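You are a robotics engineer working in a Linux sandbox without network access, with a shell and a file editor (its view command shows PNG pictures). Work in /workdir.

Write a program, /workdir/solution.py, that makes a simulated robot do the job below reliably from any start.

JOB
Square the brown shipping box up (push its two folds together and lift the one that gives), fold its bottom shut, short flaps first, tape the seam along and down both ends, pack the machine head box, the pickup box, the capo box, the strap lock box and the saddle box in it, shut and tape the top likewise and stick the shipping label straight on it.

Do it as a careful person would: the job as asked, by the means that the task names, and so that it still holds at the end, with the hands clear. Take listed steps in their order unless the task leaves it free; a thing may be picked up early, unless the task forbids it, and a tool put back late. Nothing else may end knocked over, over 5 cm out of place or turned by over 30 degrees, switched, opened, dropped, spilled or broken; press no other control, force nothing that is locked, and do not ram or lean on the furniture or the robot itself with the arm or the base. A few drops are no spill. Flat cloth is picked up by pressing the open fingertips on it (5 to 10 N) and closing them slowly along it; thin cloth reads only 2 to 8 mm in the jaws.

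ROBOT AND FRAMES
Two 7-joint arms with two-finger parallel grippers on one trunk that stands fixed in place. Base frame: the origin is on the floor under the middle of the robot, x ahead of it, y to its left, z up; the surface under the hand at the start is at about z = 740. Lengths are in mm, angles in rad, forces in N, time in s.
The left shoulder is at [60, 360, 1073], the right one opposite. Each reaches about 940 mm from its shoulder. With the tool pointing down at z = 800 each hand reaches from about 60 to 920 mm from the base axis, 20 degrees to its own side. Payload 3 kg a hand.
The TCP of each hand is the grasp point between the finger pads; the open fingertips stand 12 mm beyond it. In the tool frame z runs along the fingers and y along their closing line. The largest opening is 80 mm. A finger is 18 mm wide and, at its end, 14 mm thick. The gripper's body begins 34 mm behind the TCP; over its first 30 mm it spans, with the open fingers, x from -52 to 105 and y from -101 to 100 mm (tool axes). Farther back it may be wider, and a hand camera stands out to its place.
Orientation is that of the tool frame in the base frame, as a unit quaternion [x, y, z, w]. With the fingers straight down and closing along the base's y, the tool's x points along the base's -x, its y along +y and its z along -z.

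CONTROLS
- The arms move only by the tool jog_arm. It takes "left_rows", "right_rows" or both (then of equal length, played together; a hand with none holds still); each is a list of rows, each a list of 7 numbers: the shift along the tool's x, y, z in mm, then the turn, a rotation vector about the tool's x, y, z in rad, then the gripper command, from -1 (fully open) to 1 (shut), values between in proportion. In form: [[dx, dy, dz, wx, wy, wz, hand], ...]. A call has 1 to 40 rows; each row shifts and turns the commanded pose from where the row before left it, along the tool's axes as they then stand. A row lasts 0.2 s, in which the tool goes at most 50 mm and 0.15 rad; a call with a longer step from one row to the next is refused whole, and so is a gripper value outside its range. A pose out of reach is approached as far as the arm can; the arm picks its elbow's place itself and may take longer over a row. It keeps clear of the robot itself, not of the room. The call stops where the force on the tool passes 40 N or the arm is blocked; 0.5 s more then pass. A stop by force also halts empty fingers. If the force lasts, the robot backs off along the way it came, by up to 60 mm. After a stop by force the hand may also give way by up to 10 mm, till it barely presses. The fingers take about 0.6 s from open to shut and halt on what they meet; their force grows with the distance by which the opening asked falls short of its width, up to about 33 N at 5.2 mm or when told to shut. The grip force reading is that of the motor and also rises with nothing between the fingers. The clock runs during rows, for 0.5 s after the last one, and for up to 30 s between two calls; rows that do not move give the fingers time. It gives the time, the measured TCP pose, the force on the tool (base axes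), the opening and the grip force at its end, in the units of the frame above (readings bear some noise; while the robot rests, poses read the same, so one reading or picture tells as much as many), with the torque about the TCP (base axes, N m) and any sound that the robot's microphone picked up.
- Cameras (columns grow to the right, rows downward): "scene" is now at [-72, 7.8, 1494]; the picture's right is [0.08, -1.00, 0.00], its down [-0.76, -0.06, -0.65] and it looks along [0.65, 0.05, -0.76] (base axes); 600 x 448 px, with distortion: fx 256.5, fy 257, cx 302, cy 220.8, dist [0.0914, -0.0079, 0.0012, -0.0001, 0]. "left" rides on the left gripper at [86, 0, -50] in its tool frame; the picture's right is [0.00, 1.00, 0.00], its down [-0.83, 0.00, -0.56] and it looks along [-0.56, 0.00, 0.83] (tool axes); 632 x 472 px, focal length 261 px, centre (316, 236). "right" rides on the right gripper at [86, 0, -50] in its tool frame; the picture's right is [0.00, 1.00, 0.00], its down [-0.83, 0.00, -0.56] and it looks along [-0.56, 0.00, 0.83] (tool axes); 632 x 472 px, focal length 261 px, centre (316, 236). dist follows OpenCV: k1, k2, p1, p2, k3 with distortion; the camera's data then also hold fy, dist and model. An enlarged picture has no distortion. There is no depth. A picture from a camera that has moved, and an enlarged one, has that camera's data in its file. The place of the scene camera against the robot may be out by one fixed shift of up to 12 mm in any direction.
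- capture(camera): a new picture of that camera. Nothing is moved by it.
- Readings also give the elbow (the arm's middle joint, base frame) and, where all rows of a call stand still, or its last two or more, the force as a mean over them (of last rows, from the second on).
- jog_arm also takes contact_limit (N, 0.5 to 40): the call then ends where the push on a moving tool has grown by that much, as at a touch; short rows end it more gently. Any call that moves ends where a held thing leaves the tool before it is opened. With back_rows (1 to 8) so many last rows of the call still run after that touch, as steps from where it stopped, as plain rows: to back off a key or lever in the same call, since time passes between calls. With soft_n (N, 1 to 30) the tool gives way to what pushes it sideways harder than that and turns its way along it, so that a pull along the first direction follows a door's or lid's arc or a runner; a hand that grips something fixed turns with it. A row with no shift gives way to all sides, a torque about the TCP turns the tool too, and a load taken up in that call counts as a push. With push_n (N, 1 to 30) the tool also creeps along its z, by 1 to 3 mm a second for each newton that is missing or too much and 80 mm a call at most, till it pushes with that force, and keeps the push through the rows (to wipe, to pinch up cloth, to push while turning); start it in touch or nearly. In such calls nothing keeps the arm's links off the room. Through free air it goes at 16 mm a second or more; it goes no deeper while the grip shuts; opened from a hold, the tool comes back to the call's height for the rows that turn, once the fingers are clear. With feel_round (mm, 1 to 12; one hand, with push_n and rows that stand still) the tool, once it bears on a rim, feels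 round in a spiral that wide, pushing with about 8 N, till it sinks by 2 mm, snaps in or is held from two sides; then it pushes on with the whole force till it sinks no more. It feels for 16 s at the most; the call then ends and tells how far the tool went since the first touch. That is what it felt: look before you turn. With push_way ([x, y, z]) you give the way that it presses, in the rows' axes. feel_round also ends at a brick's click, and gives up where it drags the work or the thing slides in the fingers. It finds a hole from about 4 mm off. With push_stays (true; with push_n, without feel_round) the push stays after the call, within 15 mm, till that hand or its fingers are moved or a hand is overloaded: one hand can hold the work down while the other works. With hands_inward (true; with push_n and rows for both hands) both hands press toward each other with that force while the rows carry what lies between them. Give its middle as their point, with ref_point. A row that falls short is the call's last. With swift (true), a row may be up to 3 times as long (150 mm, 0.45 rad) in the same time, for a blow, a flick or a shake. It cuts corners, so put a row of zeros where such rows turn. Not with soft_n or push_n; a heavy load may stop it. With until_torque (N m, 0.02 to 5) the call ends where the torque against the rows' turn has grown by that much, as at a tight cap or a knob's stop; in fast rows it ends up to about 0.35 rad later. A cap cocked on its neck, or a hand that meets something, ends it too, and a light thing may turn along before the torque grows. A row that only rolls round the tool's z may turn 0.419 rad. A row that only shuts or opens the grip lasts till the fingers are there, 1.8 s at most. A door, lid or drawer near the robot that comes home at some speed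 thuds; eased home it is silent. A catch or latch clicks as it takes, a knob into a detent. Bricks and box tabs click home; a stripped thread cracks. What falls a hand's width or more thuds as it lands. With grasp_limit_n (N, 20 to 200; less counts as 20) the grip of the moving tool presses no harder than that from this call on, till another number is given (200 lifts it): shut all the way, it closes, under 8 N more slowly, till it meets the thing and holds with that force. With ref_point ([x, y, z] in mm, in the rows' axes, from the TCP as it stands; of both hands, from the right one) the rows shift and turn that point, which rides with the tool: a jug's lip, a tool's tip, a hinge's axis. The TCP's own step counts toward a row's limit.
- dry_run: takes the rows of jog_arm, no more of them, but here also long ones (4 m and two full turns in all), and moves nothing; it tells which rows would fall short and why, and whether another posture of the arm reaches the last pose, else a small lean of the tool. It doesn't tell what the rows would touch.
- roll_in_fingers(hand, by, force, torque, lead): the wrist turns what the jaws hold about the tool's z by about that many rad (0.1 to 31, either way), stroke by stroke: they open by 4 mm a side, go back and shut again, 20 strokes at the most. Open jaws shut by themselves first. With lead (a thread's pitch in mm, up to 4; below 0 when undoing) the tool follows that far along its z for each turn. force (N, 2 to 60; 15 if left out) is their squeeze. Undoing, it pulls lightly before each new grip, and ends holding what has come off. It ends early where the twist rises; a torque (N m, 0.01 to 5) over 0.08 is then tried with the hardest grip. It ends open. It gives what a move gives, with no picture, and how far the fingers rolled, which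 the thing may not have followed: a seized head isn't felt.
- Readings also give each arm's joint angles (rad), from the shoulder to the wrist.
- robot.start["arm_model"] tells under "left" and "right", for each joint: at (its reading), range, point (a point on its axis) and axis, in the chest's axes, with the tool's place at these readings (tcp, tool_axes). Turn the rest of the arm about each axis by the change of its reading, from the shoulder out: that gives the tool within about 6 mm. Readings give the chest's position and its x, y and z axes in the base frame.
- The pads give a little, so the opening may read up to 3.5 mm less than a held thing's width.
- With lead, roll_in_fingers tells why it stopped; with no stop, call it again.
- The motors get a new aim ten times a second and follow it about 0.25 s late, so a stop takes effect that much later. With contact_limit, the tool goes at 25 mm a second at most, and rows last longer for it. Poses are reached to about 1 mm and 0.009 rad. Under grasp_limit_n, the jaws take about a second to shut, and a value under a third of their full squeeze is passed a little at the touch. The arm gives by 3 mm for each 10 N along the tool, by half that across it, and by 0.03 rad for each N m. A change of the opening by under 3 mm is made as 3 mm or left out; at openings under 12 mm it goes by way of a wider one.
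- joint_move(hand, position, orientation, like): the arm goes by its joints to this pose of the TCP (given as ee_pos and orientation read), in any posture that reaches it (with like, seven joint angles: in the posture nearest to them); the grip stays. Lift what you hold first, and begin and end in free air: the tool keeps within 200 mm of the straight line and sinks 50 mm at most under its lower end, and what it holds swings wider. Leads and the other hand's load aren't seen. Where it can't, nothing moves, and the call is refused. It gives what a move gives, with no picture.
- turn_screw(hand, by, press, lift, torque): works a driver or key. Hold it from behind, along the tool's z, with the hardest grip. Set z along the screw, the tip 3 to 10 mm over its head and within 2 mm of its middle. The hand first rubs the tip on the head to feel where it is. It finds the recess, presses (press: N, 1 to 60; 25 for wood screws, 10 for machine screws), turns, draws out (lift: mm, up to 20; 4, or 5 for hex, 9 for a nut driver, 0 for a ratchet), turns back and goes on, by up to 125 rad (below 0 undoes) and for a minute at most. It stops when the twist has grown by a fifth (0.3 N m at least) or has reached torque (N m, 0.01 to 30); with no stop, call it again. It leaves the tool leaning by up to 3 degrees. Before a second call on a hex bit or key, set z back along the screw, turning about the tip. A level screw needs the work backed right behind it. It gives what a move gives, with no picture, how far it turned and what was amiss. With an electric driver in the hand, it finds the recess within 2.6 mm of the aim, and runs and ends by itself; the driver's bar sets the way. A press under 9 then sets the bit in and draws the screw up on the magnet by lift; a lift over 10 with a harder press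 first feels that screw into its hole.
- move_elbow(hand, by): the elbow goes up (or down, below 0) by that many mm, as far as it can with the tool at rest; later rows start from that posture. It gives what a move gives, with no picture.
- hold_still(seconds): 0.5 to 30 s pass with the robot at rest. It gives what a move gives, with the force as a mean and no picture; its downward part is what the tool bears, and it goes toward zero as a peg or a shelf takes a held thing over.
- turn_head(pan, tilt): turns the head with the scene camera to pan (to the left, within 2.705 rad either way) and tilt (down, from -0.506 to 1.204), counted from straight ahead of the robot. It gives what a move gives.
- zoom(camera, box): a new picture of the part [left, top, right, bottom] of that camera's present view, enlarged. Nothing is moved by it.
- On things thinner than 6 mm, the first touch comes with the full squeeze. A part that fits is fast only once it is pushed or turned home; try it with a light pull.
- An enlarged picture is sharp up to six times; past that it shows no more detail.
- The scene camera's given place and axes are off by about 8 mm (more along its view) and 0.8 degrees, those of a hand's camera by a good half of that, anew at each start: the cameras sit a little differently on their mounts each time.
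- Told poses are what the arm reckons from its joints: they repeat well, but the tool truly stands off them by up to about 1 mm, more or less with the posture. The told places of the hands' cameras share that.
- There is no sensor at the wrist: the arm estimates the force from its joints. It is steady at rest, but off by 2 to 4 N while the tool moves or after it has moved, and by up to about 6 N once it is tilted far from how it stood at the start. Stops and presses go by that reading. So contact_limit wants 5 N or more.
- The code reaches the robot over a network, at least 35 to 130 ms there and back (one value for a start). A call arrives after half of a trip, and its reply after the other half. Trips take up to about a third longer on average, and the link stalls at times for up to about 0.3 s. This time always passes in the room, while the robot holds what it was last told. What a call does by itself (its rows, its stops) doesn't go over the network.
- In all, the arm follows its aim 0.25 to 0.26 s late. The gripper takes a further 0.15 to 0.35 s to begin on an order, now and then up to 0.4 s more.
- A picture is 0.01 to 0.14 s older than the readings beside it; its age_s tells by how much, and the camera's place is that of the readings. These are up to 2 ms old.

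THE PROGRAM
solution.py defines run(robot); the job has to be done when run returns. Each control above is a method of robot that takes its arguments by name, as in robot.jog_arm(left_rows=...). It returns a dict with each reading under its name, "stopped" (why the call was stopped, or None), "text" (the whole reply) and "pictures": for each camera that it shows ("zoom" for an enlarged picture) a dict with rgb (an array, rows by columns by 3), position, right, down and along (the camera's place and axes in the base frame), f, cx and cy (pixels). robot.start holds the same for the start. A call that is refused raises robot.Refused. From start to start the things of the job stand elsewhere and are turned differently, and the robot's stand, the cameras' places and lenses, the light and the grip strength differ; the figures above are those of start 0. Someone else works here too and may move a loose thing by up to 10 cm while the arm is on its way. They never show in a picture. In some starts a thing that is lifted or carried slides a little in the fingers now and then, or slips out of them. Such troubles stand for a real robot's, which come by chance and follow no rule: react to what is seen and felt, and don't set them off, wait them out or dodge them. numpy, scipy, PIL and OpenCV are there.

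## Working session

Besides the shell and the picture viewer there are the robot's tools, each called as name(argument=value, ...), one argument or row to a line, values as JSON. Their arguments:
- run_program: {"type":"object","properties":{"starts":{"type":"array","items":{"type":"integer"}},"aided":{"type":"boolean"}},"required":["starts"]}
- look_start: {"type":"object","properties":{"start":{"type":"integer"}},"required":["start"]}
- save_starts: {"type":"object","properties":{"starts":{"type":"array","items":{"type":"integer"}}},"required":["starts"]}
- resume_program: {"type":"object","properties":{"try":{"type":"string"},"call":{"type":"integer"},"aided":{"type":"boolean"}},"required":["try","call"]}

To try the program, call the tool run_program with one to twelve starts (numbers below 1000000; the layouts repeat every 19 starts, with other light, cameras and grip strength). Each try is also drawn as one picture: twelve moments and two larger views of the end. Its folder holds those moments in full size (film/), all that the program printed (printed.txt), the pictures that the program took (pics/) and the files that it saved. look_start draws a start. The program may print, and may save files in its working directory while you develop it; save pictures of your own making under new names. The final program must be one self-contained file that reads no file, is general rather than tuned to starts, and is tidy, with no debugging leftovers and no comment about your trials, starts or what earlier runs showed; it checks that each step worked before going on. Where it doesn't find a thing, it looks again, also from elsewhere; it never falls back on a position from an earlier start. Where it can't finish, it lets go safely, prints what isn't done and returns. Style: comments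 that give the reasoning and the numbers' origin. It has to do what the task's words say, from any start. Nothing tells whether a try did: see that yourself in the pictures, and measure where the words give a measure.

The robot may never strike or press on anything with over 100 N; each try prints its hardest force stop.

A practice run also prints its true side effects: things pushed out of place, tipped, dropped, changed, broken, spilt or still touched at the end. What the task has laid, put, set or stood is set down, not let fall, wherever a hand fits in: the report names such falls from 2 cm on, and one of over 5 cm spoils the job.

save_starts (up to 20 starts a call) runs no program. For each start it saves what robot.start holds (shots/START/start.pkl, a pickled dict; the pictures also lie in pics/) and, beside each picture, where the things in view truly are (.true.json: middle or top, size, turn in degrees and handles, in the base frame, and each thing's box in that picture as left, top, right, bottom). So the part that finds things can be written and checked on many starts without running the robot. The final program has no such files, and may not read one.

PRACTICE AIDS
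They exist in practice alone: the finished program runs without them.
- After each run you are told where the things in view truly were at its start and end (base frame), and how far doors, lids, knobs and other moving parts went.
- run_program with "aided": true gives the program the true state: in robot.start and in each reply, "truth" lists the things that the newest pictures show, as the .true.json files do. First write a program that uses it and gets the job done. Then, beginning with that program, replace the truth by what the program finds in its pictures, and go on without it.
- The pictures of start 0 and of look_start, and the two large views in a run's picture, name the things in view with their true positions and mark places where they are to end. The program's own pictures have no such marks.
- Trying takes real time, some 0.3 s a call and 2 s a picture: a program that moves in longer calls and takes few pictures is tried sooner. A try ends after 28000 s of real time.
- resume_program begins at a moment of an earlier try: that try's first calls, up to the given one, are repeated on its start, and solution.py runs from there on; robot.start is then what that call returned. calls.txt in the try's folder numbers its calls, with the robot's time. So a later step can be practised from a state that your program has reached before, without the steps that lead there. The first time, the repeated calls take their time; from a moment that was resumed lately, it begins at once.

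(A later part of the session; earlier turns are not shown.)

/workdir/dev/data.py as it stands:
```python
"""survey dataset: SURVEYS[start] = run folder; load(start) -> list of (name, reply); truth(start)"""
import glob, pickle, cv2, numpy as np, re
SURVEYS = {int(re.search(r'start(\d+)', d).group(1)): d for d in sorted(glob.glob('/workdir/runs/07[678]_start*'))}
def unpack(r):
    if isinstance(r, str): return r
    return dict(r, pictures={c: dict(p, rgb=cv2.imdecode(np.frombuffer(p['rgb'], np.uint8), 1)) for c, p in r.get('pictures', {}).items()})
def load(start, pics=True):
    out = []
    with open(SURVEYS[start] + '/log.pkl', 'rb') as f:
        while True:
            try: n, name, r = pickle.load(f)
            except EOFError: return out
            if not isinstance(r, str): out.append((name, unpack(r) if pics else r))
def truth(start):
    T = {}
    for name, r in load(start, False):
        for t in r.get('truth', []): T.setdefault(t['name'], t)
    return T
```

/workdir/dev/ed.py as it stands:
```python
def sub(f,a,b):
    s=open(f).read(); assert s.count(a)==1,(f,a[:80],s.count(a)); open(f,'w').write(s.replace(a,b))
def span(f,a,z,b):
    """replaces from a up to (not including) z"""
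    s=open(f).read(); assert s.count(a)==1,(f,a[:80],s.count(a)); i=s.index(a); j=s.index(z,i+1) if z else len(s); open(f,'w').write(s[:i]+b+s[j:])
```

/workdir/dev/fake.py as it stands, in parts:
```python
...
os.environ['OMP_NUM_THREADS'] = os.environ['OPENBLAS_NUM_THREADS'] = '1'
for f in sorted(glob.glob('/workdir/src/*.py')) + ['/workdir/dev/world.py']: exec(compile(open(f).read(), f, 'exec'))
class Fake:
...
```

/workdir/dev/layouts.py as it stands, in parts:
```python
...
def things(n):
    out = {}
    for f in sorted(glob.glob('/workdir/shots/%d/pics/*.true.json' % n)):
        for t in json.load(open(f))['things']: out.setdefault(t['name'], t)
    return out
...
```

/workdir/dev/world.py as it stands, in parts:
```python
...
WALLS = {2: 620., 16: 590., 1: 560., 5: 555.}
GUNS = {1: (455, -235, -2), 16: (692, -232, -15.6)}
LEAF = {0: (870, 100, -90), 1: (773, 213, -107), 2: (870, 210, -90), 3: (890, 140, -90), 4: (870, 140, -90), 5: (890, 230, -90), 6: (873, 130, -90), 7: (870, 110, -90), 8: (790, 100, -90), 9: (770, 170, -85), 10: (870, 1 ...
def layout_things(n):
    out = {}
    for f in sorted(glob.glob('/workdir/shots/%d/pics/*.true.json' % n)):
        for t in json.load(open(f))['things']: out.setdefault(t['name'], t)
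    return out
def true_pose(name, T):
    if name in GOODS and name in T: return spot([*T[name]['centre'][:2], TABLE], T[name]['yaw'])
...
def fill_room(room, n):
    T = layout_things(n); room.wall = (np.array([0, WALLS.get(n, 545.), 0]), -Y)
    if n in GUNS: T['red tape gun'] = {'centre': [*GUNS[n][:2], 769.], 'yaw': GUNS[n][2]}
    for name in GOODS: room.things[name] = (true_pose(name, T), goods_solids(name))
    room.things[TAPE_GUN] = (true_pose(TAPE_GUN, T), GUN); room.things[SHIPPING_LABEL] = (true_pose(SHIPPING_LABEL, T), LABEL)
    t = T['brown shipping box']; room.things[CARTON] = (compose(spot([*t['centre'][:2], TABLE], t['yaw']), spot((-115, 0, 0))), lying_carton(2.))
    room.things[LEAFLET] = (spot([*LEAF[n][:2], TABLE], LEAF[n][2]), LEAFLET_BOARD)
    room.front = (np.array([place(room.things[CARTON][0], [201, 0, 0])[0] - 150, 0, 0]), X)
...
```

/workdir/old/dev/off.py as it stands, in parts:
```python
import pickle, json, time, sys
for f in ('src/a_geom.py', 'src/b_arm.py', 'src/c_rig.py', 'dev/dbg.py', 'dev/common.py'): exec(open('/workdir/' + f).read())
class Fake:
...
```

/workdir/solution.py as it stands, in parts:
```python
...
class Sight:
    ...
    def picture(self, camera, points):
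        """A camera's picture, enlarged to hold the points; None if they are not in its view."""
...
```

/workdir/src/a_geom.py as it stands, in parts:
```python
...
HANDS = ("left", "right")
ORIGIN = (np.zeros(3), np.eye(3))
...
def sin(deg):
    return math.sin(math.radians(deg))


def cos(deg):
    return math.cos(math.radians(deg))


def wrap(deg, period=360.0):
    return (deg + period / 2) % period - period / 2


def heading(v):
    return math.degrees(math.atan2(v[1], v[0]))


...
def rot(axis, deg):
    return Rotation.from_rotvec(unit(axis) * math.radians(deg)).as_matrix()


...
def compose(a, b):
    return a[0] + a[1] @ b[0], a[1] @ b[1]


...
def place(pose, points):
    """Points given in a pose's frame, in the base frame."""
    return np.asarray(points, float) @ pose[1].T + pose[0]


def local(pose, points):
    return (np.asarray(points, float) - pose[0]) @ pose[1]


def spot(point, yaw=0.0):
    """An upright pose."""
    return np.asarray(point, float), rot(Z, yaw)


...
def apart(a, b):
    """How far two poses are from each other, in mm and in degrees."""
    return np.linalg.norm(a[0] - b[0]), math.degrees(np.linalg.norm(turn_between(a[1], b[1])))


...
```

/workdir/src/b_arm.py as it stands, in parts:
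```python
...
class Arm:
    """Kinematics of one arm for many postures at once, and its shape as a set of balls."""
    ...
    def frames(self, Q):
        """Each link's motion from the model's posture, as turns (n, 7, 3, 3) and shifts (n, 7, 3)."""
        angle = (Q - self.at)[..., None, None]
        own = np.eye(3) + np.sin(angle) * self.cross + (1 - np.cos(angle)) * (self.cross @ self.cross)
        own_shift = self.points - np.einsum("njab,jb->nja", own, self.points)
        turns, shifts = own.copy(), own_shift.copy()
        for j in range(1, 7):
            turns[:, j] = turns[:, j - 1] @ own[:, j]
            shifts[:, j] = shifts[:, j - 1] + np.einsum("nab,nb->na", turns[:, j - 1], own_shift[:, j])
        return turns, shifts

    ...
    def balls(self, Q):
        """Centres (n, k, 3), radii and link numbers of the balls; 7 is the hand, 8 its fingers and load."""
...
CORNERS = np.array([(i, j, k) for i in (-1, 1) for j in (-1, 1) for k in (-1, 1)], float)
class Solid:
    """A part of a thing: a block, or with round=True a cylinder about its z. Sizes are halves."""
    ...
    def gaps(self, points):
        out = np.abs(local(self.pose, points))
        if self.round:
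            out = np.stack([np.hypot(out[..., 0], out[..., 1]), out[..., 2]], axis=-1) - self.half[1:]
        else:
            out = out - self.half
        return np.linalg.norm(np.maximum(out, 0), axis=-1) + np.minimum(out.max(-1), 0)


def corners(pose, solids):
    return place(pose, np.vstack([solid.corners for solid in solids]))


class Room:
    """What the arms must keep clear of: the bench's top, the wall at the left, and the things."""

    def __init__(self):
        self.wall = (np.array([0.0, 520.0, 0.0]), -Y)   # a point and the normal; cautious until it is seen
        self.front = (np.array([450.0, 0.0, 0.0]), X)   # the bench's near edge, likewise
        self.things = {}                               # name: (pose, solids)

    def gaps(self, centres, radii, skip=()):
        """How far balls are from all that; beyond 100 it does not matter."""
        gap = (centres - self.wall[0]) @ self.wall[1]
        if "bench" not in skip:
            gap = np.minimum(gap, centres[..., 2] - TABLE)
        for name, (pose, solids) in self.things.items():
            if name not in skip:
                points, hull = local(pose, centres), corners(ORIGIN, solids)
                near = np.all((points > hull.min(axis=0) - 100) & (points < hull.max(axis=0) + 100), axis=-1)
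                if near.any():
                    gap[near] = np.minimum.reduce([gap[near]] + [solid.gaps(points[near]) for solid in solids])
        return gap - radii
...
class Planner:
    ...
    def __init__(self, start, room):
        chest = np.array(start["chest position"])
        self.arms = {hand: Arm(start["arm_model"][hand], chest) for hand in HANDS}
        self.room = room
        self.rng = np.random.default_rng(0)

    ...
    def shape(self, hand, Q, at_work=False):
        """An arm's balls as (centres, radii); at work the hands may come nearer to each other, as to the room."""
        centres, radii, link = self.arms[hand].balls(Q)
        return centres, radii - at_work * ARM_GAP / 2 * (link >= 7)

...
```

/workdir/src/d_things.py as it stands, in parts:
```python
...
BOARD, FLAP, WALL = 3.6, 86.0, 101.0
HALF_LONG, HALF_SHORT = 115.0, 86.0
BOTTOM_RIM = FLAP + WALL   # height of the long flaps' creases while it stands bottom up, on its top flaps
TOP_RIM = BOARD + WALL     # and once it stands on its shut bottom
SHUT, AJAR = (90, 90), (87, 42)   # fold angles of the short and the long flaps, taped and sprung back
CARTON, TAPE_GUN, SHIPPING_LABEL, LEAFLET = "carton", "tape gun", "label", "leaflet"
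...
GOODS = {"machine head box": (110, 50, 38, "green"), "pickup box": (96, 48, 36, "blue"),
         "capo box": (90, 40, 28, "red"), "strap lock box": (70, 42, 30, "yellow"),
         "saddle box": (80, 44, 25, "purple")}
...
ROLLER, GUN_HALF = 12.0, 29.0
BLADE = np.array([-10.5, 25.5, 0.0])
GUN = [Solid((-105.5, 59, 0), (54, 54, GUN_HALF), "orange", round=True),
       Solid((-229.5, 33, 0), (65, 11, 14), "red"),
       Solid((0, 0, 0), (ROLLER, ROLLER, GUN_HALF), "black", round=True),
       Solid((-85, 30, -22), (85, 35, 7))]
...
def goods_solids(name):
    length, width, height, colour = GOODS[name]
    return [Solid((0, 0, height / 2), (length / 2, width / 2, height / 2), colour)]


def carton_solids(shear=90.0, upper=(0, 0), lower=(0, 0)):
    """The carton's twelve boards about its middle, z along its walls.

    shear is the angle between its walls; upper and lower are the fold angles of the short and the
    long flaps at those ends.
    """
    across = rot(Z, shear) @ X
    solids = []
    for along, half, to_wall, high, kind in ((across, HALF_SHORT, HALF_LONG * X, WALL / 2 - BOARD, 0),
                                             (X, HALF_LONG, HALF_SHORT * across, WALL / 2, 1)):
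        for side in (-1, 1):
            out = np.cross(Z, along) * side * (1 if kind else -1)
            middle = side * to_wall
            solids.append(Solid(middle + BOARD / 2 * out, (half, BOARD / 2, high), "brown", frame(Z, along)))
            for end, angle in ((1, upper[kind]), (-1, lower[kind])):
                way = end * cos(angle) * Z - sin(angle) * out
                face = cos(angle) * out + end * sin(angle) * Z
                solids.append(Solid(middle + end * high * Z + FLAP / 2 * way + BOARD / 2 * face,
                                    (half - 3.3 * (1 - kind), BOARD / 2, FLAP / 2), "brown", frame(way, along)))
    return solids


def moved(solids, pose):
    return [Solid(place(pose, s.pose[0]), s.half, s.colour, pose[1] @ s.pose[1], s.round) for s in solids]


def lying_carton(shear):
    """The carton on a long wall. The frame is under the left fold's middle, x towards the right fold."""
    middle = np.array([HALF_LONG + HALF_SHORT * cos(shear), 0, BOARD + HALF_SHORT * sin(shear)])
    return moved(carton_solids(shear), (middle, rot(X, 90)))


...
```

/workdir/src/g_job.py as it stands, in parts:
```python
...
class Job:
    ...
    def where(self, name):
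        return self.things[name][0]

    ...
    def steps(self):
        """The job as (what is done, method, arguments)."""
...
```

View /tmp/m.png

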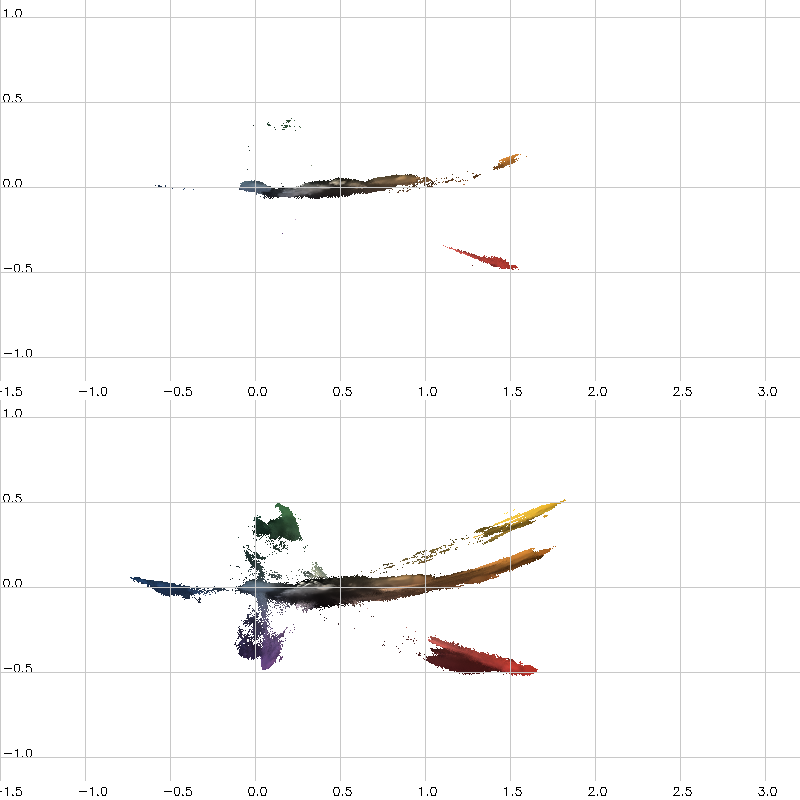

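```bash
cd /workdir && cp src/e_sight.py old/e_sight_0.py && PYTHONPATH=dev python3 - <<'EOF'
from ed import *
sub('src/b_arm.py', '''        return np.linalg.norm(np.maximum(out, 0), axis=-1) + np.minimum(out.max(-1), 0)
''', '''        return np.linalg.norm(np.maximum(out, 0), axis=-1) + np.minimum(out.max(-1), 0)

    def hits(self, eye, rays):
        """How far along rays from the eye it is met; infinite where it is missed."""
        eye, rays = local(self.pose, eye), rays @ self.pose[1] + 1e-12
        faces = np.stack([-self.half - eye, self.half - eye])[:, None] / rays
        near, far = faces.min(axis=0).max(axis=1), faces.max(axis=0).min(axis=1)
        if self.round:
            square = (rays[:, :2] ** 2).sum(axis=1)
            middle = -rays[:, :2] @ eye[:2] / square
            chord = np.sqrt(np.maximum(middle ** 2 + (self.half[0] ** 2 - eye[:2] @ eye[:2]) / square, 0))
            near, far = np.maximum(near, middle - chord), np.minimum(far, middle + chord)
        return np.where((near < far) & (near > 0), near, np.inf)

    def edges(self, spacing):
        """Points along its edges in its own frame, and the edges' directions there."""
        if self.round:
            angles = steps(0, 360, math.degrees(spacing / self.half[0]))[1:]
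            rows = [(np.array([cos(a), sin(a), end]) * self.half, (-sin(a), cos(a), 0))
                    for a in angles for end in (-1, 1)]
        else:
            counts = np.round(2 * self.half / spacing).astype(int)
            rows = [(np.insert(corner, axis, (2 * i + 1) / n - 1) * self.half, np.eye(3)[axis])
                    for axis, n in enumerate(counts) for i in range(n) for corner in CORNERS[:4, 1:]]
        return np.array(rows).reshape(-1, 2, 3).transpose(1, 0, 2)
''')
EOF
cat > src/e_sight.py <<'EOF'


# ---------------------------------------------------------------- seeing
# A thing is found roughly by its colours; then its model's outline is drawn onto the edges in the pictures.

# Each colour as log(red / blue), log(green / the two) and log brightness, less those of the bench's mat.
# That takes out each camera's cast and exposure. Brightness counts little, because of shadows.
COLOURS = {"mat": (0, 0, 0), "brown": (0.88, 0.02, -0.2), "orange": (1.45, 0.14, 0), "yellow": (1.45, 0.4, 0),
           "red": (1.25, -0.42, -0.5), "green": (0.15, 0.36, -0.5), "blue": (-0.48, 0, -0.5),
           "purple": (0.07, -0.35, -0.4), "white": (0.36, 0, 0.45), "grey": (0.38, 0, -0.3), "black": (0.22, -0.02, -1.0)}
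COLOUR_WEIGHTS = np.array([1.0, 2.0, 0.25]) / 0.12

# How far a thing may be off in x, y, z (mm) and about them (degrees): on the bench, and between the pads.
ON_BENCH, IN_HAND = (15, 15, 0, 0, 0, 6), (6, 0, 6, 0, 6, 0)
CAMERA_ERRORS = {"scene": (11, 11, 14, 0.8, 0.8, 0.8), **{hand: (4, 4, 6, 0.5, 0.5, 0.5) for hand in HANDS}}


def camera_pose(picture):
    axes = np.column_stack([picture["right"], picture["down"], picture["along"]])
    return np.array(picture["position"], float), Rotation.from_matrix(axes).as_matrix()


def nudged(pose, by):
    return compose(pose, (by[:3], Rotation.from_rotvec(by[3:6], degrees=True).as_matrix()))


def tints(rgb):
    red, green, blue = np.moveaxis(np.log(rgb + 8.0), -1, 0)
    return np.stack([red - blue, green - (red + blue) / 2, (red + green + blue) / 3], axis=-1)


class Unknown:
    """Values that a fit varies, with what is expected of them; a spread of 0 holds one fixed."""

    def __init__(self, values, spreads):
        self.expected, self.spreads = np.array(values, float), np.array(spreads, float)
        self.values = self.expected.copy()


class Model(Unknown):
    """A thing in a fit: how far it is off a pose, and the values that its shape is made from."""

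    def __init__(self, name, pose, shape, bends=None, free=ON_BENCH):
        bends = bends or Unknown((), ())
        super().__init__([0] * 6 + [*bends.expected], [*free, *bends.spreads])
        self.name, self.start, self.shape = name, pose, shape
        self.shown = self.matched = 0.0   # how much of its outline should show, and how much was found there

    def pose(self):
        return nudged(self.start, self.values)

    def solids(self):
        return self.shape(*self.values[6:])

    def share(self):
        return self.matched / (self.shown + 20)


class View:
    """A picture without distortion, with its colours told apart and the arms' balls at that moment."""

    def __init__(self, picture, error, mat, balls):
        self.told, self.error, self.balls = camera_pose(picture), error, balls
        self.f, self.centre = picture["f"], np.array([picture["cx"], picture["cy"]])
        self.rgb = cv2.GaussianBlur(picture["rgb"].astype(np.float32), (0, 0), 0.8)
        self.size = np.array(self.rgb.shape[1::-1])
        found = (tints(self.rgb) - mat).astype(np.float32)
        like = [np.exp(-np.sqrt(((found - tint) ** 2) @ COLOUR_WEIGHTS ** 2 * 4)) for tint in COLOURS.values()]
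        self.maps = dict(zip(COLOURS, (like / np.sum(like, axis=0)).astype(np.float32)))

    def pose(self):
        return nudged(self.told, self.error.values)

    def pixels(self, points):
        points = local(self.pose(), points)
        return self.centre + self.f * points[..., :2] / np.maximum(points[..., 2:], 1e-3)

    def map(self, colour):
        """How surely each pixel has one of the colours named."""
        if colour not in self.maps:
            self.maps[colour] = sum(self.maps[word] for word in colour.split())
        return self.maps[colour]

    @staticmethod
    def read(image, pixels):
        return cv2.remap(image, pixels.astype(np.float32), None, cv2.INTER_LINEAR)

    def outline(self, solids, others, spacing):
        """Where the solids should show against another colour: part number, point in it, pixel, normal, mm a pixel."""
        parts = [(k, *solid.edges(spacing)) for k, solid in enumerate(solids) if solid.colour]
        part = np.concatenate([[k] * len(own) for k, own, _ in parts]).astype(int)
        own = np.vstack([own for _, own, _ in parts])
        points = np.vstack([place(solids[k].pose, own) for k, own, _ in parts])
        along = np.vstack([along @ solids[k].pose[1].T for k, _, along in parts])
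        eye, axes = self.pose()
        depth = np.linalg.norm(points - eye, axis=1)
        rays = (points - eye) / depth[:, None]
        across = np.cross(rays, along)
        sine = np.linalg.norm(across, axis=1)
        across /= sine[:, None] + 1e-9
        pixels, scale = self.pixels(points), (points - eye) @ axes[:, 2] / self.f
        usable = np.all((pixels > 6) & (pixels < self.size - 7), axis=1) & (sine > 0.35) & (scale > 0)
        centres, radii = self.balls[0] - eye, self.balls[1]
        nearest = np.clip(rays @ centres.T, 0, depth[:, None] - 10)
        usable &= np.all(nearest * (nearest - 2 * rays @ centres.T) + (centres ** 2).sum(axis=1) > radii ** 2, axis=1)
        # Just inside the edge the part itself has to be met first, and for a few pixels outside nothing like it.
        everything = solids + others
        words = [set((solid.colour or "").split()) for solid in everything]
        alike = np.array([[bool(a & b) for b in words] + [False] for a in words[:len(solids)]])
        sides = np.zeros(len(part))
        for side in (-1, 1):
            good = usable.copy()
            for offset in (-0.3, 0.3, 1 + 3 * scale[:, None]):
                ways = rays + side * offset * across / depth[:, None]
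                reach = np.array([solid.hits(eye, ways) for solid in everything] + [np.full(len(part), 9e3)])
                first = reach.argmin(axis=0)
                good &= first == part if np.all(offset < 0) else ~alike[part, first] & (reach.min(axis=0) > depth - 3)
            sides[good] = side
        run = self.pixels(points + along) - pixels
        normals = run[:, ::-1] * [1, -1] / (np.linalg.norm(run, axis=1, keepdims=True) + 1e-9)
        normals *= np.sign(((self.pixels(points + sides[:, None] * across) - pixels) * normals).sum(1))[:, None]
        return [values[sides != 0] for values in (part, own, pixels, normals, scale)]

    def steps_along(self, colour, pixels, normals, reach):
        """Where, within reach pixels along the normals, the colour ends: the offsets, and whether it clearly does."""
        offsets = np.arange(-math.ceil(reach.max()) - 5, math.ceil(reach.max()) + 6)
        lines = pixels[:, None] + offsets[:, None] * normals[:, None]
        sums = np.cumsum(self.read(self.map(colour), lines), axis=1)
        drop = (2 * sums[:, 4:-4] - sums[:, :-8] - sums[:, 8:]) / 4
        offsets = offsets[4:-4] + 0.5
        drop *= np.all((lines > 0) & (lines < self.size - 1), axis=2)[:, 8:] * (np.abs(offsets) <= reach[:, None] + 1)
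        best = (drop * (1 - 0.3 * np.abs(offsets) / (reach[:, None] + 1))).argmax(axis=1)
        found = offsets[best]
        # The edge itself lies where the colours of its two sides are mixed half and half.
        for _ in range(2):
            line = self.read(self.rgb, pixels[:, None] + (found[:, None] + steps(-3, 3, 0.5))[..., None] * normals[:, None])
            rise = np.diff(line, axis=1)
            rise = np.maximum((rise * (line[:, -1] - line[:, 0])[:, None]).sum(axis=2), 1e-3) ** 2
            found = found + rise @ steps(-2.75, 2.75, 0.5) / rise.sum(axis=1)
        return found, drop[np.arange(len(best)), best] > 0.4


def fit(views, models, things, reaches, cameras=()):
    """Draws the models onto the edges in the views, seeking them within less and less mm.

    The cameras' errors given are varied too. Returns each view's share of the outlines that was found.
    """
    unknowns = [(u, i) for u in (*models, *cameras) for i in np.flatnonzero(u.spreads)]
    for reach in reaches:
        placed = {name: moved(solids, pose) for name, (pose, solids) in things.items()}
        placed.update({model.name: moved(model.solids(), model.pose()) for model in models})
        rows, first = [], 0
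        for m, model in enumerate(models):
            solids = placed[model.name]
            others = [s for name, parts in placed.items() if name != model.name for s in parts if s.colour]
            spacing = np.clip(np.ptp(corners(ORIGIN, solids), axis=0).max() / 25, 6, 30)
            for v, view in enumerate(views):
                part, own, pixels, normals, scale = view.outline(solids, others, spacing)
                for colour in {solids[k].colour for k in part}:
                    k = np.array([solids[k].colour == colour for k in part])
                    off, clear = view.steps_along(colour, pixels[k], normals[k], np.clip(reach / scale[k], 3, 60))
                    # Each edge found puts its point on a plane through the camera.
                    planes = np.column_stack([normals[k], -(off + ((pixels[k] - view.centre) * normals[k]).sum(1)) / view.f])
                    rows.append(np.column_stack([[[m, v, spacing]] * k.sum(), first + part[k], clear, scale[k], own[k], planes]))
            first += len(solids)
        rows = np.vstack(rows + [np.zeros((0, 12))])
        m, v, _, part, clear = rows[:, :5].T.astype(int)

        def misses():
            parts = [compose(model.pose(), solid.pose) for model in models for solid in model.solids()]
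            (p, R), (eye, axes) = ([np.array(x)[k] for x in zip(*poses)]
                                   for poses, k in ((parts, part), ([view.pose() for view in views], v)))
            return np.einsum("na,nab,nb->n", p + np.einsum("nab,nb->na", R, rows[:, 6:9]) - eye, axes, rows[:, 9:])

        miss, slopes = misses(), []
        for u, i in unknowns:   # in units of the spreads
            u.values[i] += 0.01 * u.spreads[i]
            slopes.append((misses() - miss) / 0.01)
            u.values[i] -= 0.01 * u.spreads[i]
        slopes, change = np.array(slopes).T, np.zeros(len(unknowns))
        off = np.array([(u.values[i] - u.expected[i]) / u.spreads[i] for u, i in unknowns])
        # An edge is good to half a pixel and half a mm, and errs alike over some 40 mm.
        error = np.hypot(0.5, 0.5 * rows[:, 5])
        for tolerance in (reach, reach / 2, *[reach / 4] * 5):
            weights = clear * rows[:, 2] / 40 / error ** 2 / (1 + (miss + slopes @ change) ** 2 / (tolerance ** 2 + error ** 2)) ** 2
            change = -np.linalg.solve(slopes.T * weights @ slopes + np.eye(len(off)), slopes.T @ (weights * miss) + off)
        for (u, i), by in zip(unknowns, change):
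            u.values[i] += by * u.spreads[i]
    good = rows[:, 2] * clear * (np.abs(miss + slopes @ change) < 3 * error)
    for k, model in enumerate(models):
        model.shown, model.matched = rows[m == k, 2].sum(), good[m == k].sum()
    fit.last = (rows, miss + slopes @ change, good)
    return [good[v == k].sum() / (rows[v == k, 2].sum() + 20) for k in range(len(views))]


def likely_poses(views, solids, points, yaws):
    """The upright poses at those points in which the solids best fill their colours, three that lie apart."""
    scores = np.zeros((len(yaws), len(points)))
    for solid in solids:
        if solid.colour:
            own = solid.edges(solid.half.max() * 0.7)[0] * np.maximum(1 - 3.5 / solid.half, 0)
            own = place(solid.pose, np.vstack([own, own[::3] / 2]))
            for view in views:
                for k, yaw in enumerate(yaws):
                    pixels = view.pixels(points[:, None] + own @ rot(Z, yaw).T)
                    scores[k] += view.read(view.map(solid.colour.split()[0]), pixels).mean(axis=1)
    poses = []
    for _ in range(3):
        k, i = np.unravel_index(scores.argmax(), scores.shape)
        poses.append(spot(points[i], yaws[k]))
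        scores[np.ix_(np.abs(wrap(yaws - yaws[k])) < 25, np.linalg.norm(points - points[i], axis=1) < 30)] = -1
    return poses
EOF
python3 - <<'EOF'
import sys; sys.path.insert(0, '/workdir/dev')
from data import *
T = truth(27)
for k in ('shipping box leaflet', 'label feeder', 'shipping label', 'red tape gun', 'machine head box'): print(T[k])
EOF
```

```text
{'name': 'shipping box leaflet', 'centre': [869.0, 130.0, 873.0], 'size': [420.0, 193.0, 265.0], 'yaw': -90.0, 'tilt': 0, 'foot_top_z': [740.0, 1005.0]}
{'name': 'label feeder', 'centre': [606.0, -380.0, 777.0], 'size': [120.0, 118.0, 75.0], 'yaw': -90.0, 'tilt': 0, 'foot_top_z': [740.0, 815.0]}
{'name': 'shipping label', 'centre': [580.0, -380.0, 815.0], 'size': [92.0, 114.0, 0.0], 'yaw': -90.0, 'tilt': 0, 'foot_top_z': [814.0, 816.0]}
{'name': 'red tape gun', 'centre': [449.0, -216.0, 769.0], 'size': [307.0, 125.0, 58.0], 'yaw': 2.0, 'tilt': 0, 'foot_top_z': [740.0, 798.0], 'handles': [[356.0, -237.0, 769.0]]}
{'name': 'machine head box', 'centre': [410.0, 380.0, 759.0], 'size': [110.0, 50.0, 38.0], 'yaw': -86.0, 'tilt': 0, 'foot_top_z': [740.0, 778.0]}
```

```bash
cd /workdir && PYTHONPATH=dev python3 - <<'EOF'
from ed import *
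sub('dev/world.py', '''        for t in json.load(open(f))['things']: out.setdefault(t['name'], t)
    return out''', '''        for t in json.load(open(f))['things']: out.setdefault(t['name'], t)
    for k, t in json.load(open('/workdir/dev/layout_truth.json'))[str(n)].items(): out.setdefault(k, t)
    return out''')
sub('dev/world.py', "    if n in GUNS: T['red tape gun'] = {'centre': [*GUNS[n][:2], 769.], 'yaw': GUNS[n][2]}\n", "")
sub('dev/world.py', "GUNS = {1: (455, -235, -2), 16: (692, -232, -15.6)}\n", "")
sub('src/d_things.py', '''GUN = [Solid((-105.5, 59, 0), (54, 54, GUN_HALF), "orange", round=True),
       Solid((-229.5, 33, 0), (65, 11, 14), "red"),''', '''GUN = [Solid((-105.5, 59, 0), (54, 54, 24), "orange", round=True),
       Solid((-105.5, 59, 0), (38, 38, 25), "red", round=True),
       Solid((-229.5, 33, 0), (65, 11, 14), "red"),''')
sub('src/d_things.py', 'height / 2), colour)]', 'height / 2), colour + " white")]')
EOF
cat > dev/vis.py <<'EOF'
"""offline vision tools"""
import sys, glob, os
os.environ['OMP_NUM_THREADS'] = os.environ['OPENBLAS_NUM_THREADS'] = '1'
sys.path.insert(0, '/workdir/dev')
for f in sorted(glob.glob('/workdir/src/*.py')) + ['/workdir/dev/world.py']: exec(compile(open(f).read(), f, 'exec'))
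import data
START0 = pickle.load(open('/workdir/shots/0/start.pkl', 'rb'))
ARMS = {h: Arm(START0['arm_model'][h], np.array(START0['chest position'])) for h in HANDS}
def balls_of(r, camera):
    C, R = [], []
    for h in HANDS:
        ARMS[h].opening = r[h + '_grip_width']; c, rad, link = ARMS[h].balls(np.array(r[h + '_joint angles'])[None]); k = (link == 8) if h == camera else link >= 0
        C.append(c[0][k]); R.append(rad[k])
    return np.vstack(C), np.concatenate(R)
def mat_tint(rgb):
    c = tints(cv2.GaussianBlur(rgb.astype(np.float32), (0, 0), 1.5)); return np.median(c[c[..., 0] < np.percentile(c[..., 0], 25)], axis=0)
def survey_views(s):
    errors = {c: Unknown([0] * 6, e) for c, e in CAMERA_ERRORS.items()}; out = []; last = None; mats = {}
    for name, r in data.load(s):
        if 'left_joint angles' in r: last = r
        for c, p in r['pictures'].items():
            if name == 'jog_arm' or c == 'scene': continue
            out.append(('scene' if c == 'zoom' else c, p, last))
    for c in errors:
        own = [p for k, p, _ in out if k == c]
        if own: mats[c] = mat_tint(own[1 if c == 'scene' else 0]['rgb'])
    views = [View(p, errors[c], mats[c], balls_of(r, c)) for c, p, r in out]
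    for v, (c, p, r) in zip(views, out): v.camera = c; v.raw = p['rgb']
    return views, errors
def overlay(view, things, names=None, scale=1, reach=4):
    im = cv2.resize(view.raw[:, :, ::-1], None, fx=scale, fy=scale, interpolation=cv2.INTER_CUBIC).copy()
    placed = {n: moved(s, p) for n, (p, s) in things.items()}
    for n in names or placed:
        if not any(s.colour for s in placed[n]): continue
        others = [s for k, ss in placed.items() if k != n for s in ss if s.colour]
        part, own, px, nr, sc = view.outline(placed[n], others, np.clip(np.ptp(corners(ORIGIN, placed[n]), axis=0).max() / 25, 6, 30))
        for col in {placed[n][k].colour for k in part}:
            k = np.array([placed[n][j].colour == col for j in part]); off, clear = view.steps_along(col, px[k], nr[k], np.clip(reach / sc[k], 3, 60))
            for p, d, o, c in zip(px[k], nr[k], off, clear):
                a = tuple(((p + 0.5) * scale * 16 - 8).astype(int)); b = tuple(((p + o * d + 0.5) * scale * 16 - 8).astype(int))
                if c: cv2.line(im, a, b, (255, 255, 0), 1, cv2.LINE_AA, 4)
                cv2.circle(im, a, 16, (0, 255, 0) if c else (255, 0, 255), -1, cv2.LINE_AA, 4)
    return im
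def sheet(tiles, cols, out='/tmp/m.png'):
    h, w = max(t.shape[0] for t in tiles), max(t.shape[1] for t in tiles)
    tiles = [np.pad(t, ((0, h - t.shape[0]), (0, w - t.shape[1]), (0, 0))) for t in tiles] + [np.zeros((h, w, 3), np.uint8)] * (-len(tiles) % cols)
    cv2.imwrite(out, np.vstack([np.hstack(tiles[i:i + cols]) for i in range(0, len(tiles), cols)]))
def off(a, b, period=360):
    d = local(a, b[0]); return '%5.1f %5.1f %4.1f' % (d[0], d[1], wrap(heading(b[1][:, 0]) - heading(a[1][:, 0]), period))
EOF
cat > /tmp/a.py <<'EOF'
exec(open('/workdir/dev/vis.py').read())
s = int(sys.argv[1]); t0 = time.time()
views, errors = survey_views(s); print('views', time.time() - t0)
room = Room(); fill_room(room, s % 19); things = room.things; truth = dict(things)
models = [Model(n, p, (lambda s=s: s)) for n, (p, s) in things.items() if n != LEAFLET]
print(np.round(fit(views[1:], models[-1:], things, (30, 15, 8), errors.values()), 2), time.time() - t0)
print(np.round(fit(views[1:], models, things, (10, 5, 3), errors.values()), 2), time.time() - t0)
for m in models: print('%-18s' % m.name, off(truth[m.name][0], m.pose()), '%.2f' % m.share(), int(m.shown)); things[m.name] = (m.pose(), m.solids())
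for c, e in errors.items(): print(c, e.values.round(2))
sheet([overlay(v, things) for v in (views[1], views[2], views[3], views[4], views[7], views[8])], 3)
EOF
python3 /tmp/a.py 27
```

```text
views 1.0468156337738037
[0.9 0.9 0.8 0.8 0.9 0.7 0.9 0.8 0.8] 2.1381211280822754
[0.7 0.8 0.7 0.5 0.7 0.8 0.8 0.7 0.5] 5.28921914100647
machine head box     0.0   0.5  0.3 0.74 1878
pickup box           0.1  -1.2  0.6 0.75 1080
capo box             0.1   0.8 -0.2 0.71 1902
strap lock box       0.1  -0.3 -0.3 0.45 2046
saddle box          -0.3   0.5  0.3 0.55 1218
tape gun             2.3  -1.1  0.5 0.56 4395
label                0.5  -2.6  0.3 0.57 3324
carton               0.4   0.6  0.1 0.80 11562
scene [11.6 -3.  -6.7 -0.6 -0.7  0.7]
left [ 3.1  2.   4.7 -0.1  0.3  0. ]
right [ 0.5 -2.   5.7  0.1  0.3 -0.4]
```

View /tmp/m.png

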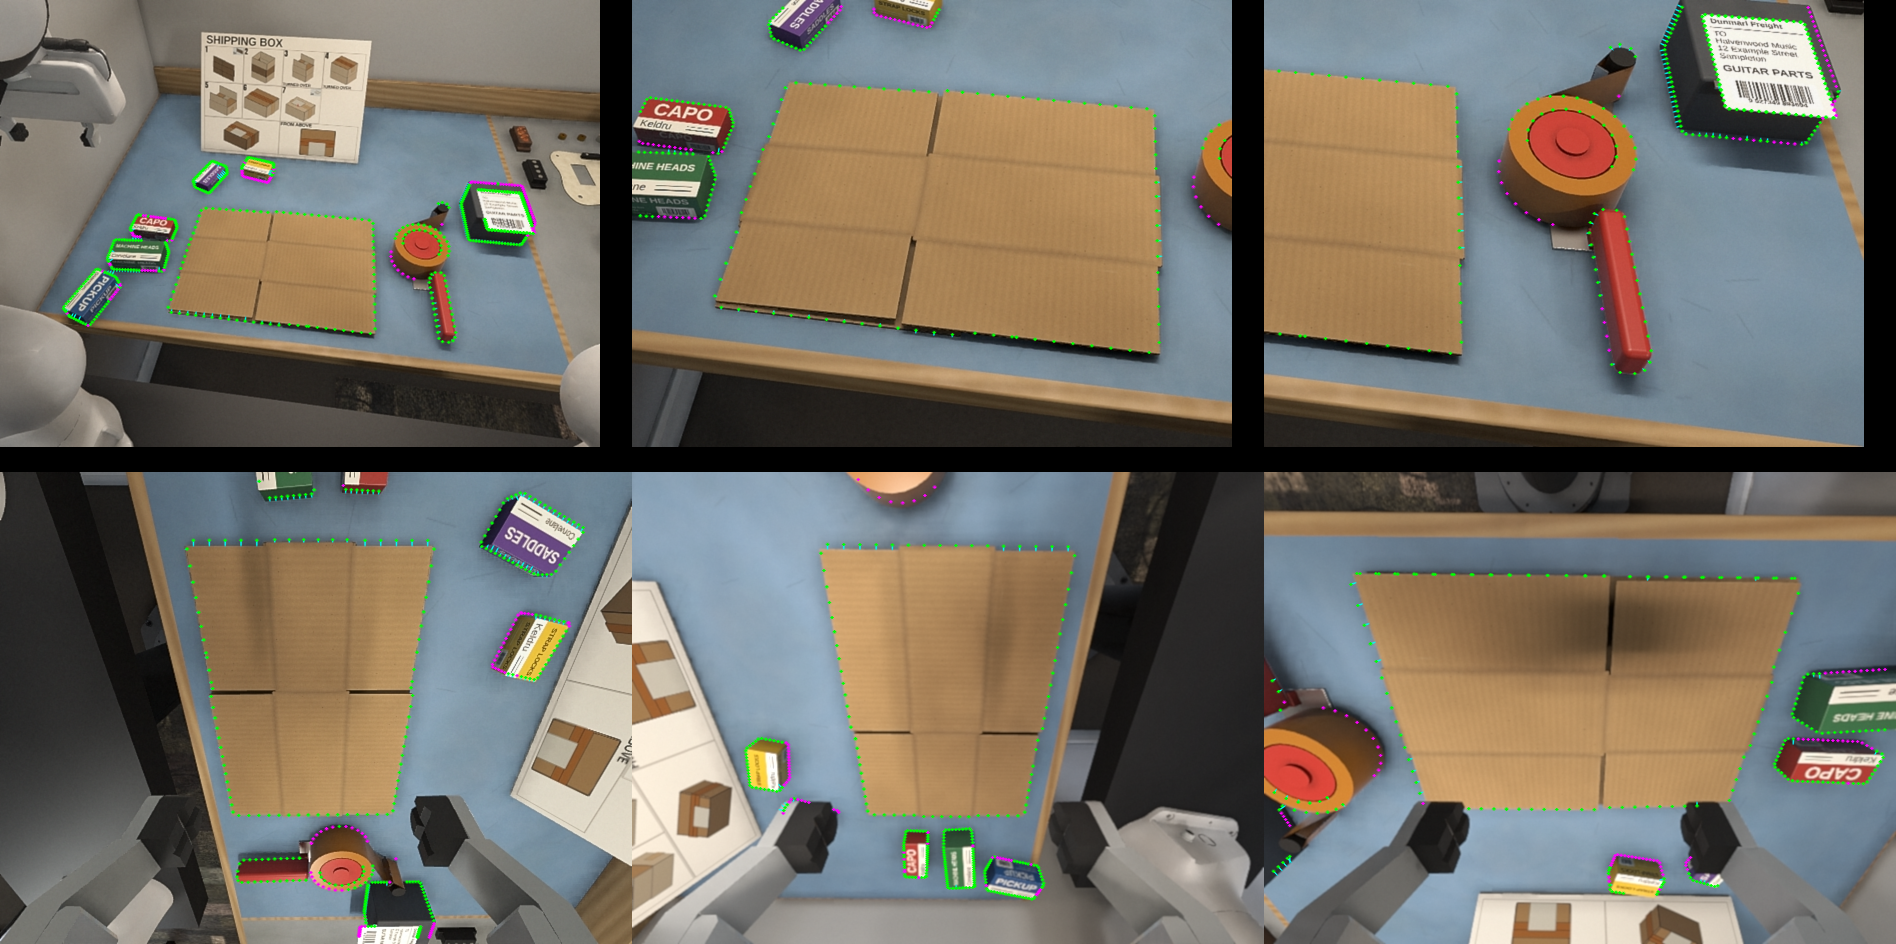

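```bash
cd /workdir && PYTHONPATH=dev python3 - <<'EOF'
from ed import *
sub('src/d_things.py', '(half - 3.3 * (1 - kind), BOARD / 2, FLAP / 2)', '(half - INSET[kind], BOARD / 2, FLAP / 2)')
sub('src/d_things.py', 'HALF_LONG, HALF_SHORT = 115.0, 86.0\n', 'HALF_LONG, HALF_SHORT = 115.0, 86.0\nINSET = [3.3, 3.3]\n')
EOF
cat > /tmp/a.py <<'EOF'
exec(open('/workdir/dev/vis.py').read())
def cart(a, b, shear):
    INSET[:] = a, b; return lying_carton(shear)
def gun(x, y, r, h, r2, h2, hx, hy, hl, hw, hh):
    return [Solid((x, y, 0), (r, r, h), "orange brown", round=True), Solid((x, y, 0), (r2, r2, h2), "red", round=True), Solid((hx, hy, 0), (hl, hw, hh), "red"), GUN[3]]
def lab(x, y, l, w, z, fx, fy, fl, fw, fz):
    return [Solid((x, y, z), (l, w, 0.2), "white"), Solid((fx, fy, -38 + fz / 2), (fl, fw, 37 + fz / 2), "black")]
stats = {}; out = []
for s in (22, 24, 27, 30, 32, 36):
    views, errors = survey_views(s); room = Room(); fill_room(room, s % 19); things = room.things; truth = dict(things)
    models = [Model(n, p, (lambda s=s: s)) for n, (p, s) in things.items() if n in GOODS] + [Model(CARTON, things[CARTON][0], cart, Unknown((3.3, 3.3, 2), (3, 3, 1)))]
    fit(views[1:], models[-1:], things, (30, 15, 8), errors.values()); fit(views[1:], models, things, (8, 4, 3), errors.values())
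    g = Model(TAPE_GUN, things[TAPE_GUN][0], gun, Unknown((-105.5, 59, 54, 24, 38, 25, -229.5, 33, 65, 11, 14), [4] * 11), (0,) * 6)
    l = Model(SHIPPING_LABEL, things[SHIPPING_LABEL][0], lab, Unknown((0, 0, 57, 46, 0, 26, 0, 59, 60, -2), [4] * 10), (0,) * 6)
    fit(views[1:], [g, l], things, (8, 4, 3))
    print(s, models[-1].values[6:], off(truth[CARTON][0], models[-1].pose()), '|', g.values[6:], '|', l.values[6:])
    for m in models + [g, l]:
        things[m.name] = (m.pose(), m.solids())
    allsolids = [x for n, (p, ss) in things.items() for x in moved(ss, p) if x.colour]
    for v in views[1:]:
        eye, R = v.pose(); uu, vv = np.meshgrid(np.arange(2, v.size[0] - 2, 4), np.arange(2, v.size[1] - 2, 4)); px = np.stack([uu, vv], -1).reshape(-1, 2)
        rays = np.column_stack([(px - v.centre) / v.f, np.ones(len(px))]) @ R.T
        reach = np.array([x.hits(eye, rays) for x in allsolids]); first = np.where(np.isfinite(reach.min(0)), reach.argmin(0), -1)
        names = np.array([x.colour.split()[0] for x in allsolids] + ['-'])[first].reshape(uu.shape)
        t = (tints(v.rgb) - mat_tint(next(w for w in views[1:] if w.camera == v.camera).raw))[vv, uu]
        for c in set(names.ravel()) - {'-'}:
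            k = cv2.erode((names == c).astype(np.uint8), np.ones((3, 3))) > 0; stats.setdefault(c, []).append(t[k])
    if s == 27: sheet([overlay(views[3], things, scale=2)[:, 200:], overlay(views[4], things, scale=2)[500:, 300:1000]], 2)
for c, t in stats.items():
    t = np.vstack(t); print('%-7s' % c, end='')
    for a, b in ((-3, -1.6), (-1.6, -1.2), (-1.2, -0.8), (-0.8, -0.4), (-0.4, 0), (0, 0.3), (0.3, 1)):
        k = (t[:, 2] > a) & (t[:, 2] <= b); print(' |%3d%% %5.2f %5.2f' % (100 * k.mean(), *(np.median(t[k], axis=0)[:2] if k.sum() > 20 else (0, 0))), end='')
    print()
EOF
python3 /tmp/a.py
```

```text
22 [3.3 3.3 2.2]   0.7  -2.7  0.6 | [-102.2   60.3   54.    24.    38.    25.  -225.8   32.7   65.    11.    14. ] | [-0.1  3.1 57.  46.   2.1 28.2  1.2 59.  60.   0.5]
24 [3.3 3.3 2.5]  -0.2  -3.0  0.6 | [-104.3   60.7   54.    24.    38.    25.  -228.5   31.8   65.    11.    14. ] | [ 2.7  0.  57.  46.  -0.4 27.7 -0.6 59.  60.  -2.5]
27 [3.3 3.3 2.2]   0.3   0.2  0.2 | [-103.    60.5   54.    24.    38.    25.  -227.1   34.3   65.    11.    14. ] | [-2.3  3.1 57.  46.   3.6 26.3 -0.1 59.  60.  -1.6]
30 [3.3 3.3 2.4]  -0.5  -1.9  0.6 | [-103.2   60.5   54.    24.    38.    25.  -227.7   32.8   65.    11.    14. ] | [-0.9  2.2 57.  46.   2.1 36.3  1.1 59.  60.   1.4]
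32 [3.3 3.3 2.7]   0.3   0.0 -0.2 | [-103.    60.    54.    24.    38.    25.  -227.6   32.    65.    11.    14. ] | [ 0.7  1.3 57.  46.   0.5 36.6  0.6 59.  60.   9.2]
36 [3.3 3.3 2.5]   0.1  -0.8  0.2 | [-103.7   60.3   54.    24.    38.    25.  -227.8   32.1   65.    11.    14. ] | [-1.3  2.8 57.  46.   3.4 26.   0.3 59.  60.   6.7]
blue    |  0%  0.00  0.00 |  0% -0.56 -0.01 | 16% -0.52 -0.01 | 29% -0.45 -0.01 | 21% -0.03 -0.03 | 16%  0.30 -0.02 | 15%  0.40 -0.01
purple  |  0%  0.00  0.00 |  5%  0.33 -0.02 |  5% -0.02 -0.29 | 11%  0.05 -0.24 | 35%  0.10 -0.38 | 13%  0.26 -0.15 | 27%  0.35 -0.01
green   |  0%  0.00  0.00 |  2%  0.03  0.34 | 21%  0.14  0.34 | 33%  0.20  0.34 | 13%  0.31  0.15 | 12%  0.37  0.05 | 16%  0.40 -0.00
yellow  |  0%  0.00  0.00 |  1%  0.37 -0.02 |  5%  0.70  0.06 | 23%  1.04  0.21 | 30%  1.50  0.36 | 20%  1.39  0.31 | 17%  0.42  0.00
brown   |  0%  0.86 -0.01 |  0%  0.87  0.03 |  0%  0.85  0.03 |  8%  0.86  0.03 | 74%  0.88  0.04 | 16%  0.87  0.04 |  0%  0.00  0.00
white   |  0%  0.00  0.00 |  0%  0.00  0.00 |  0%  0.78  0.02 |  9%  0.80  0.02 | 17%  0.81  0.02 | 17%  0.41 -0.00 | 54%  0.40 -0.01
orange  |  0%  0.00  0.00 |  2%  1.03 -0.04 | 34%  1.09  0.03 | 27%  1.12  0.03 | 31%  1.49  0.15 |  3%  0.86 -0.00 |  0%  0.34 -0.02
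black   |  1%  0.53 -0.04 | 16%  0.14 -0.04 | 45%  0.17 -0.03 | 13%  0.26 -0.02 | 10%  0.27 -0.02 |  1%  0.33 -0.01 | 11%  0.40 -0.01
red     |  0%  0.39 -0.04 |  1%  1.16 -0.42 | 17%  1.15 -0.44 | 22%  1.39 -0.45 | 48%  1.40 -0.44 |  4%  0.56 -0.08 |  4%  0.44 -0.01
```

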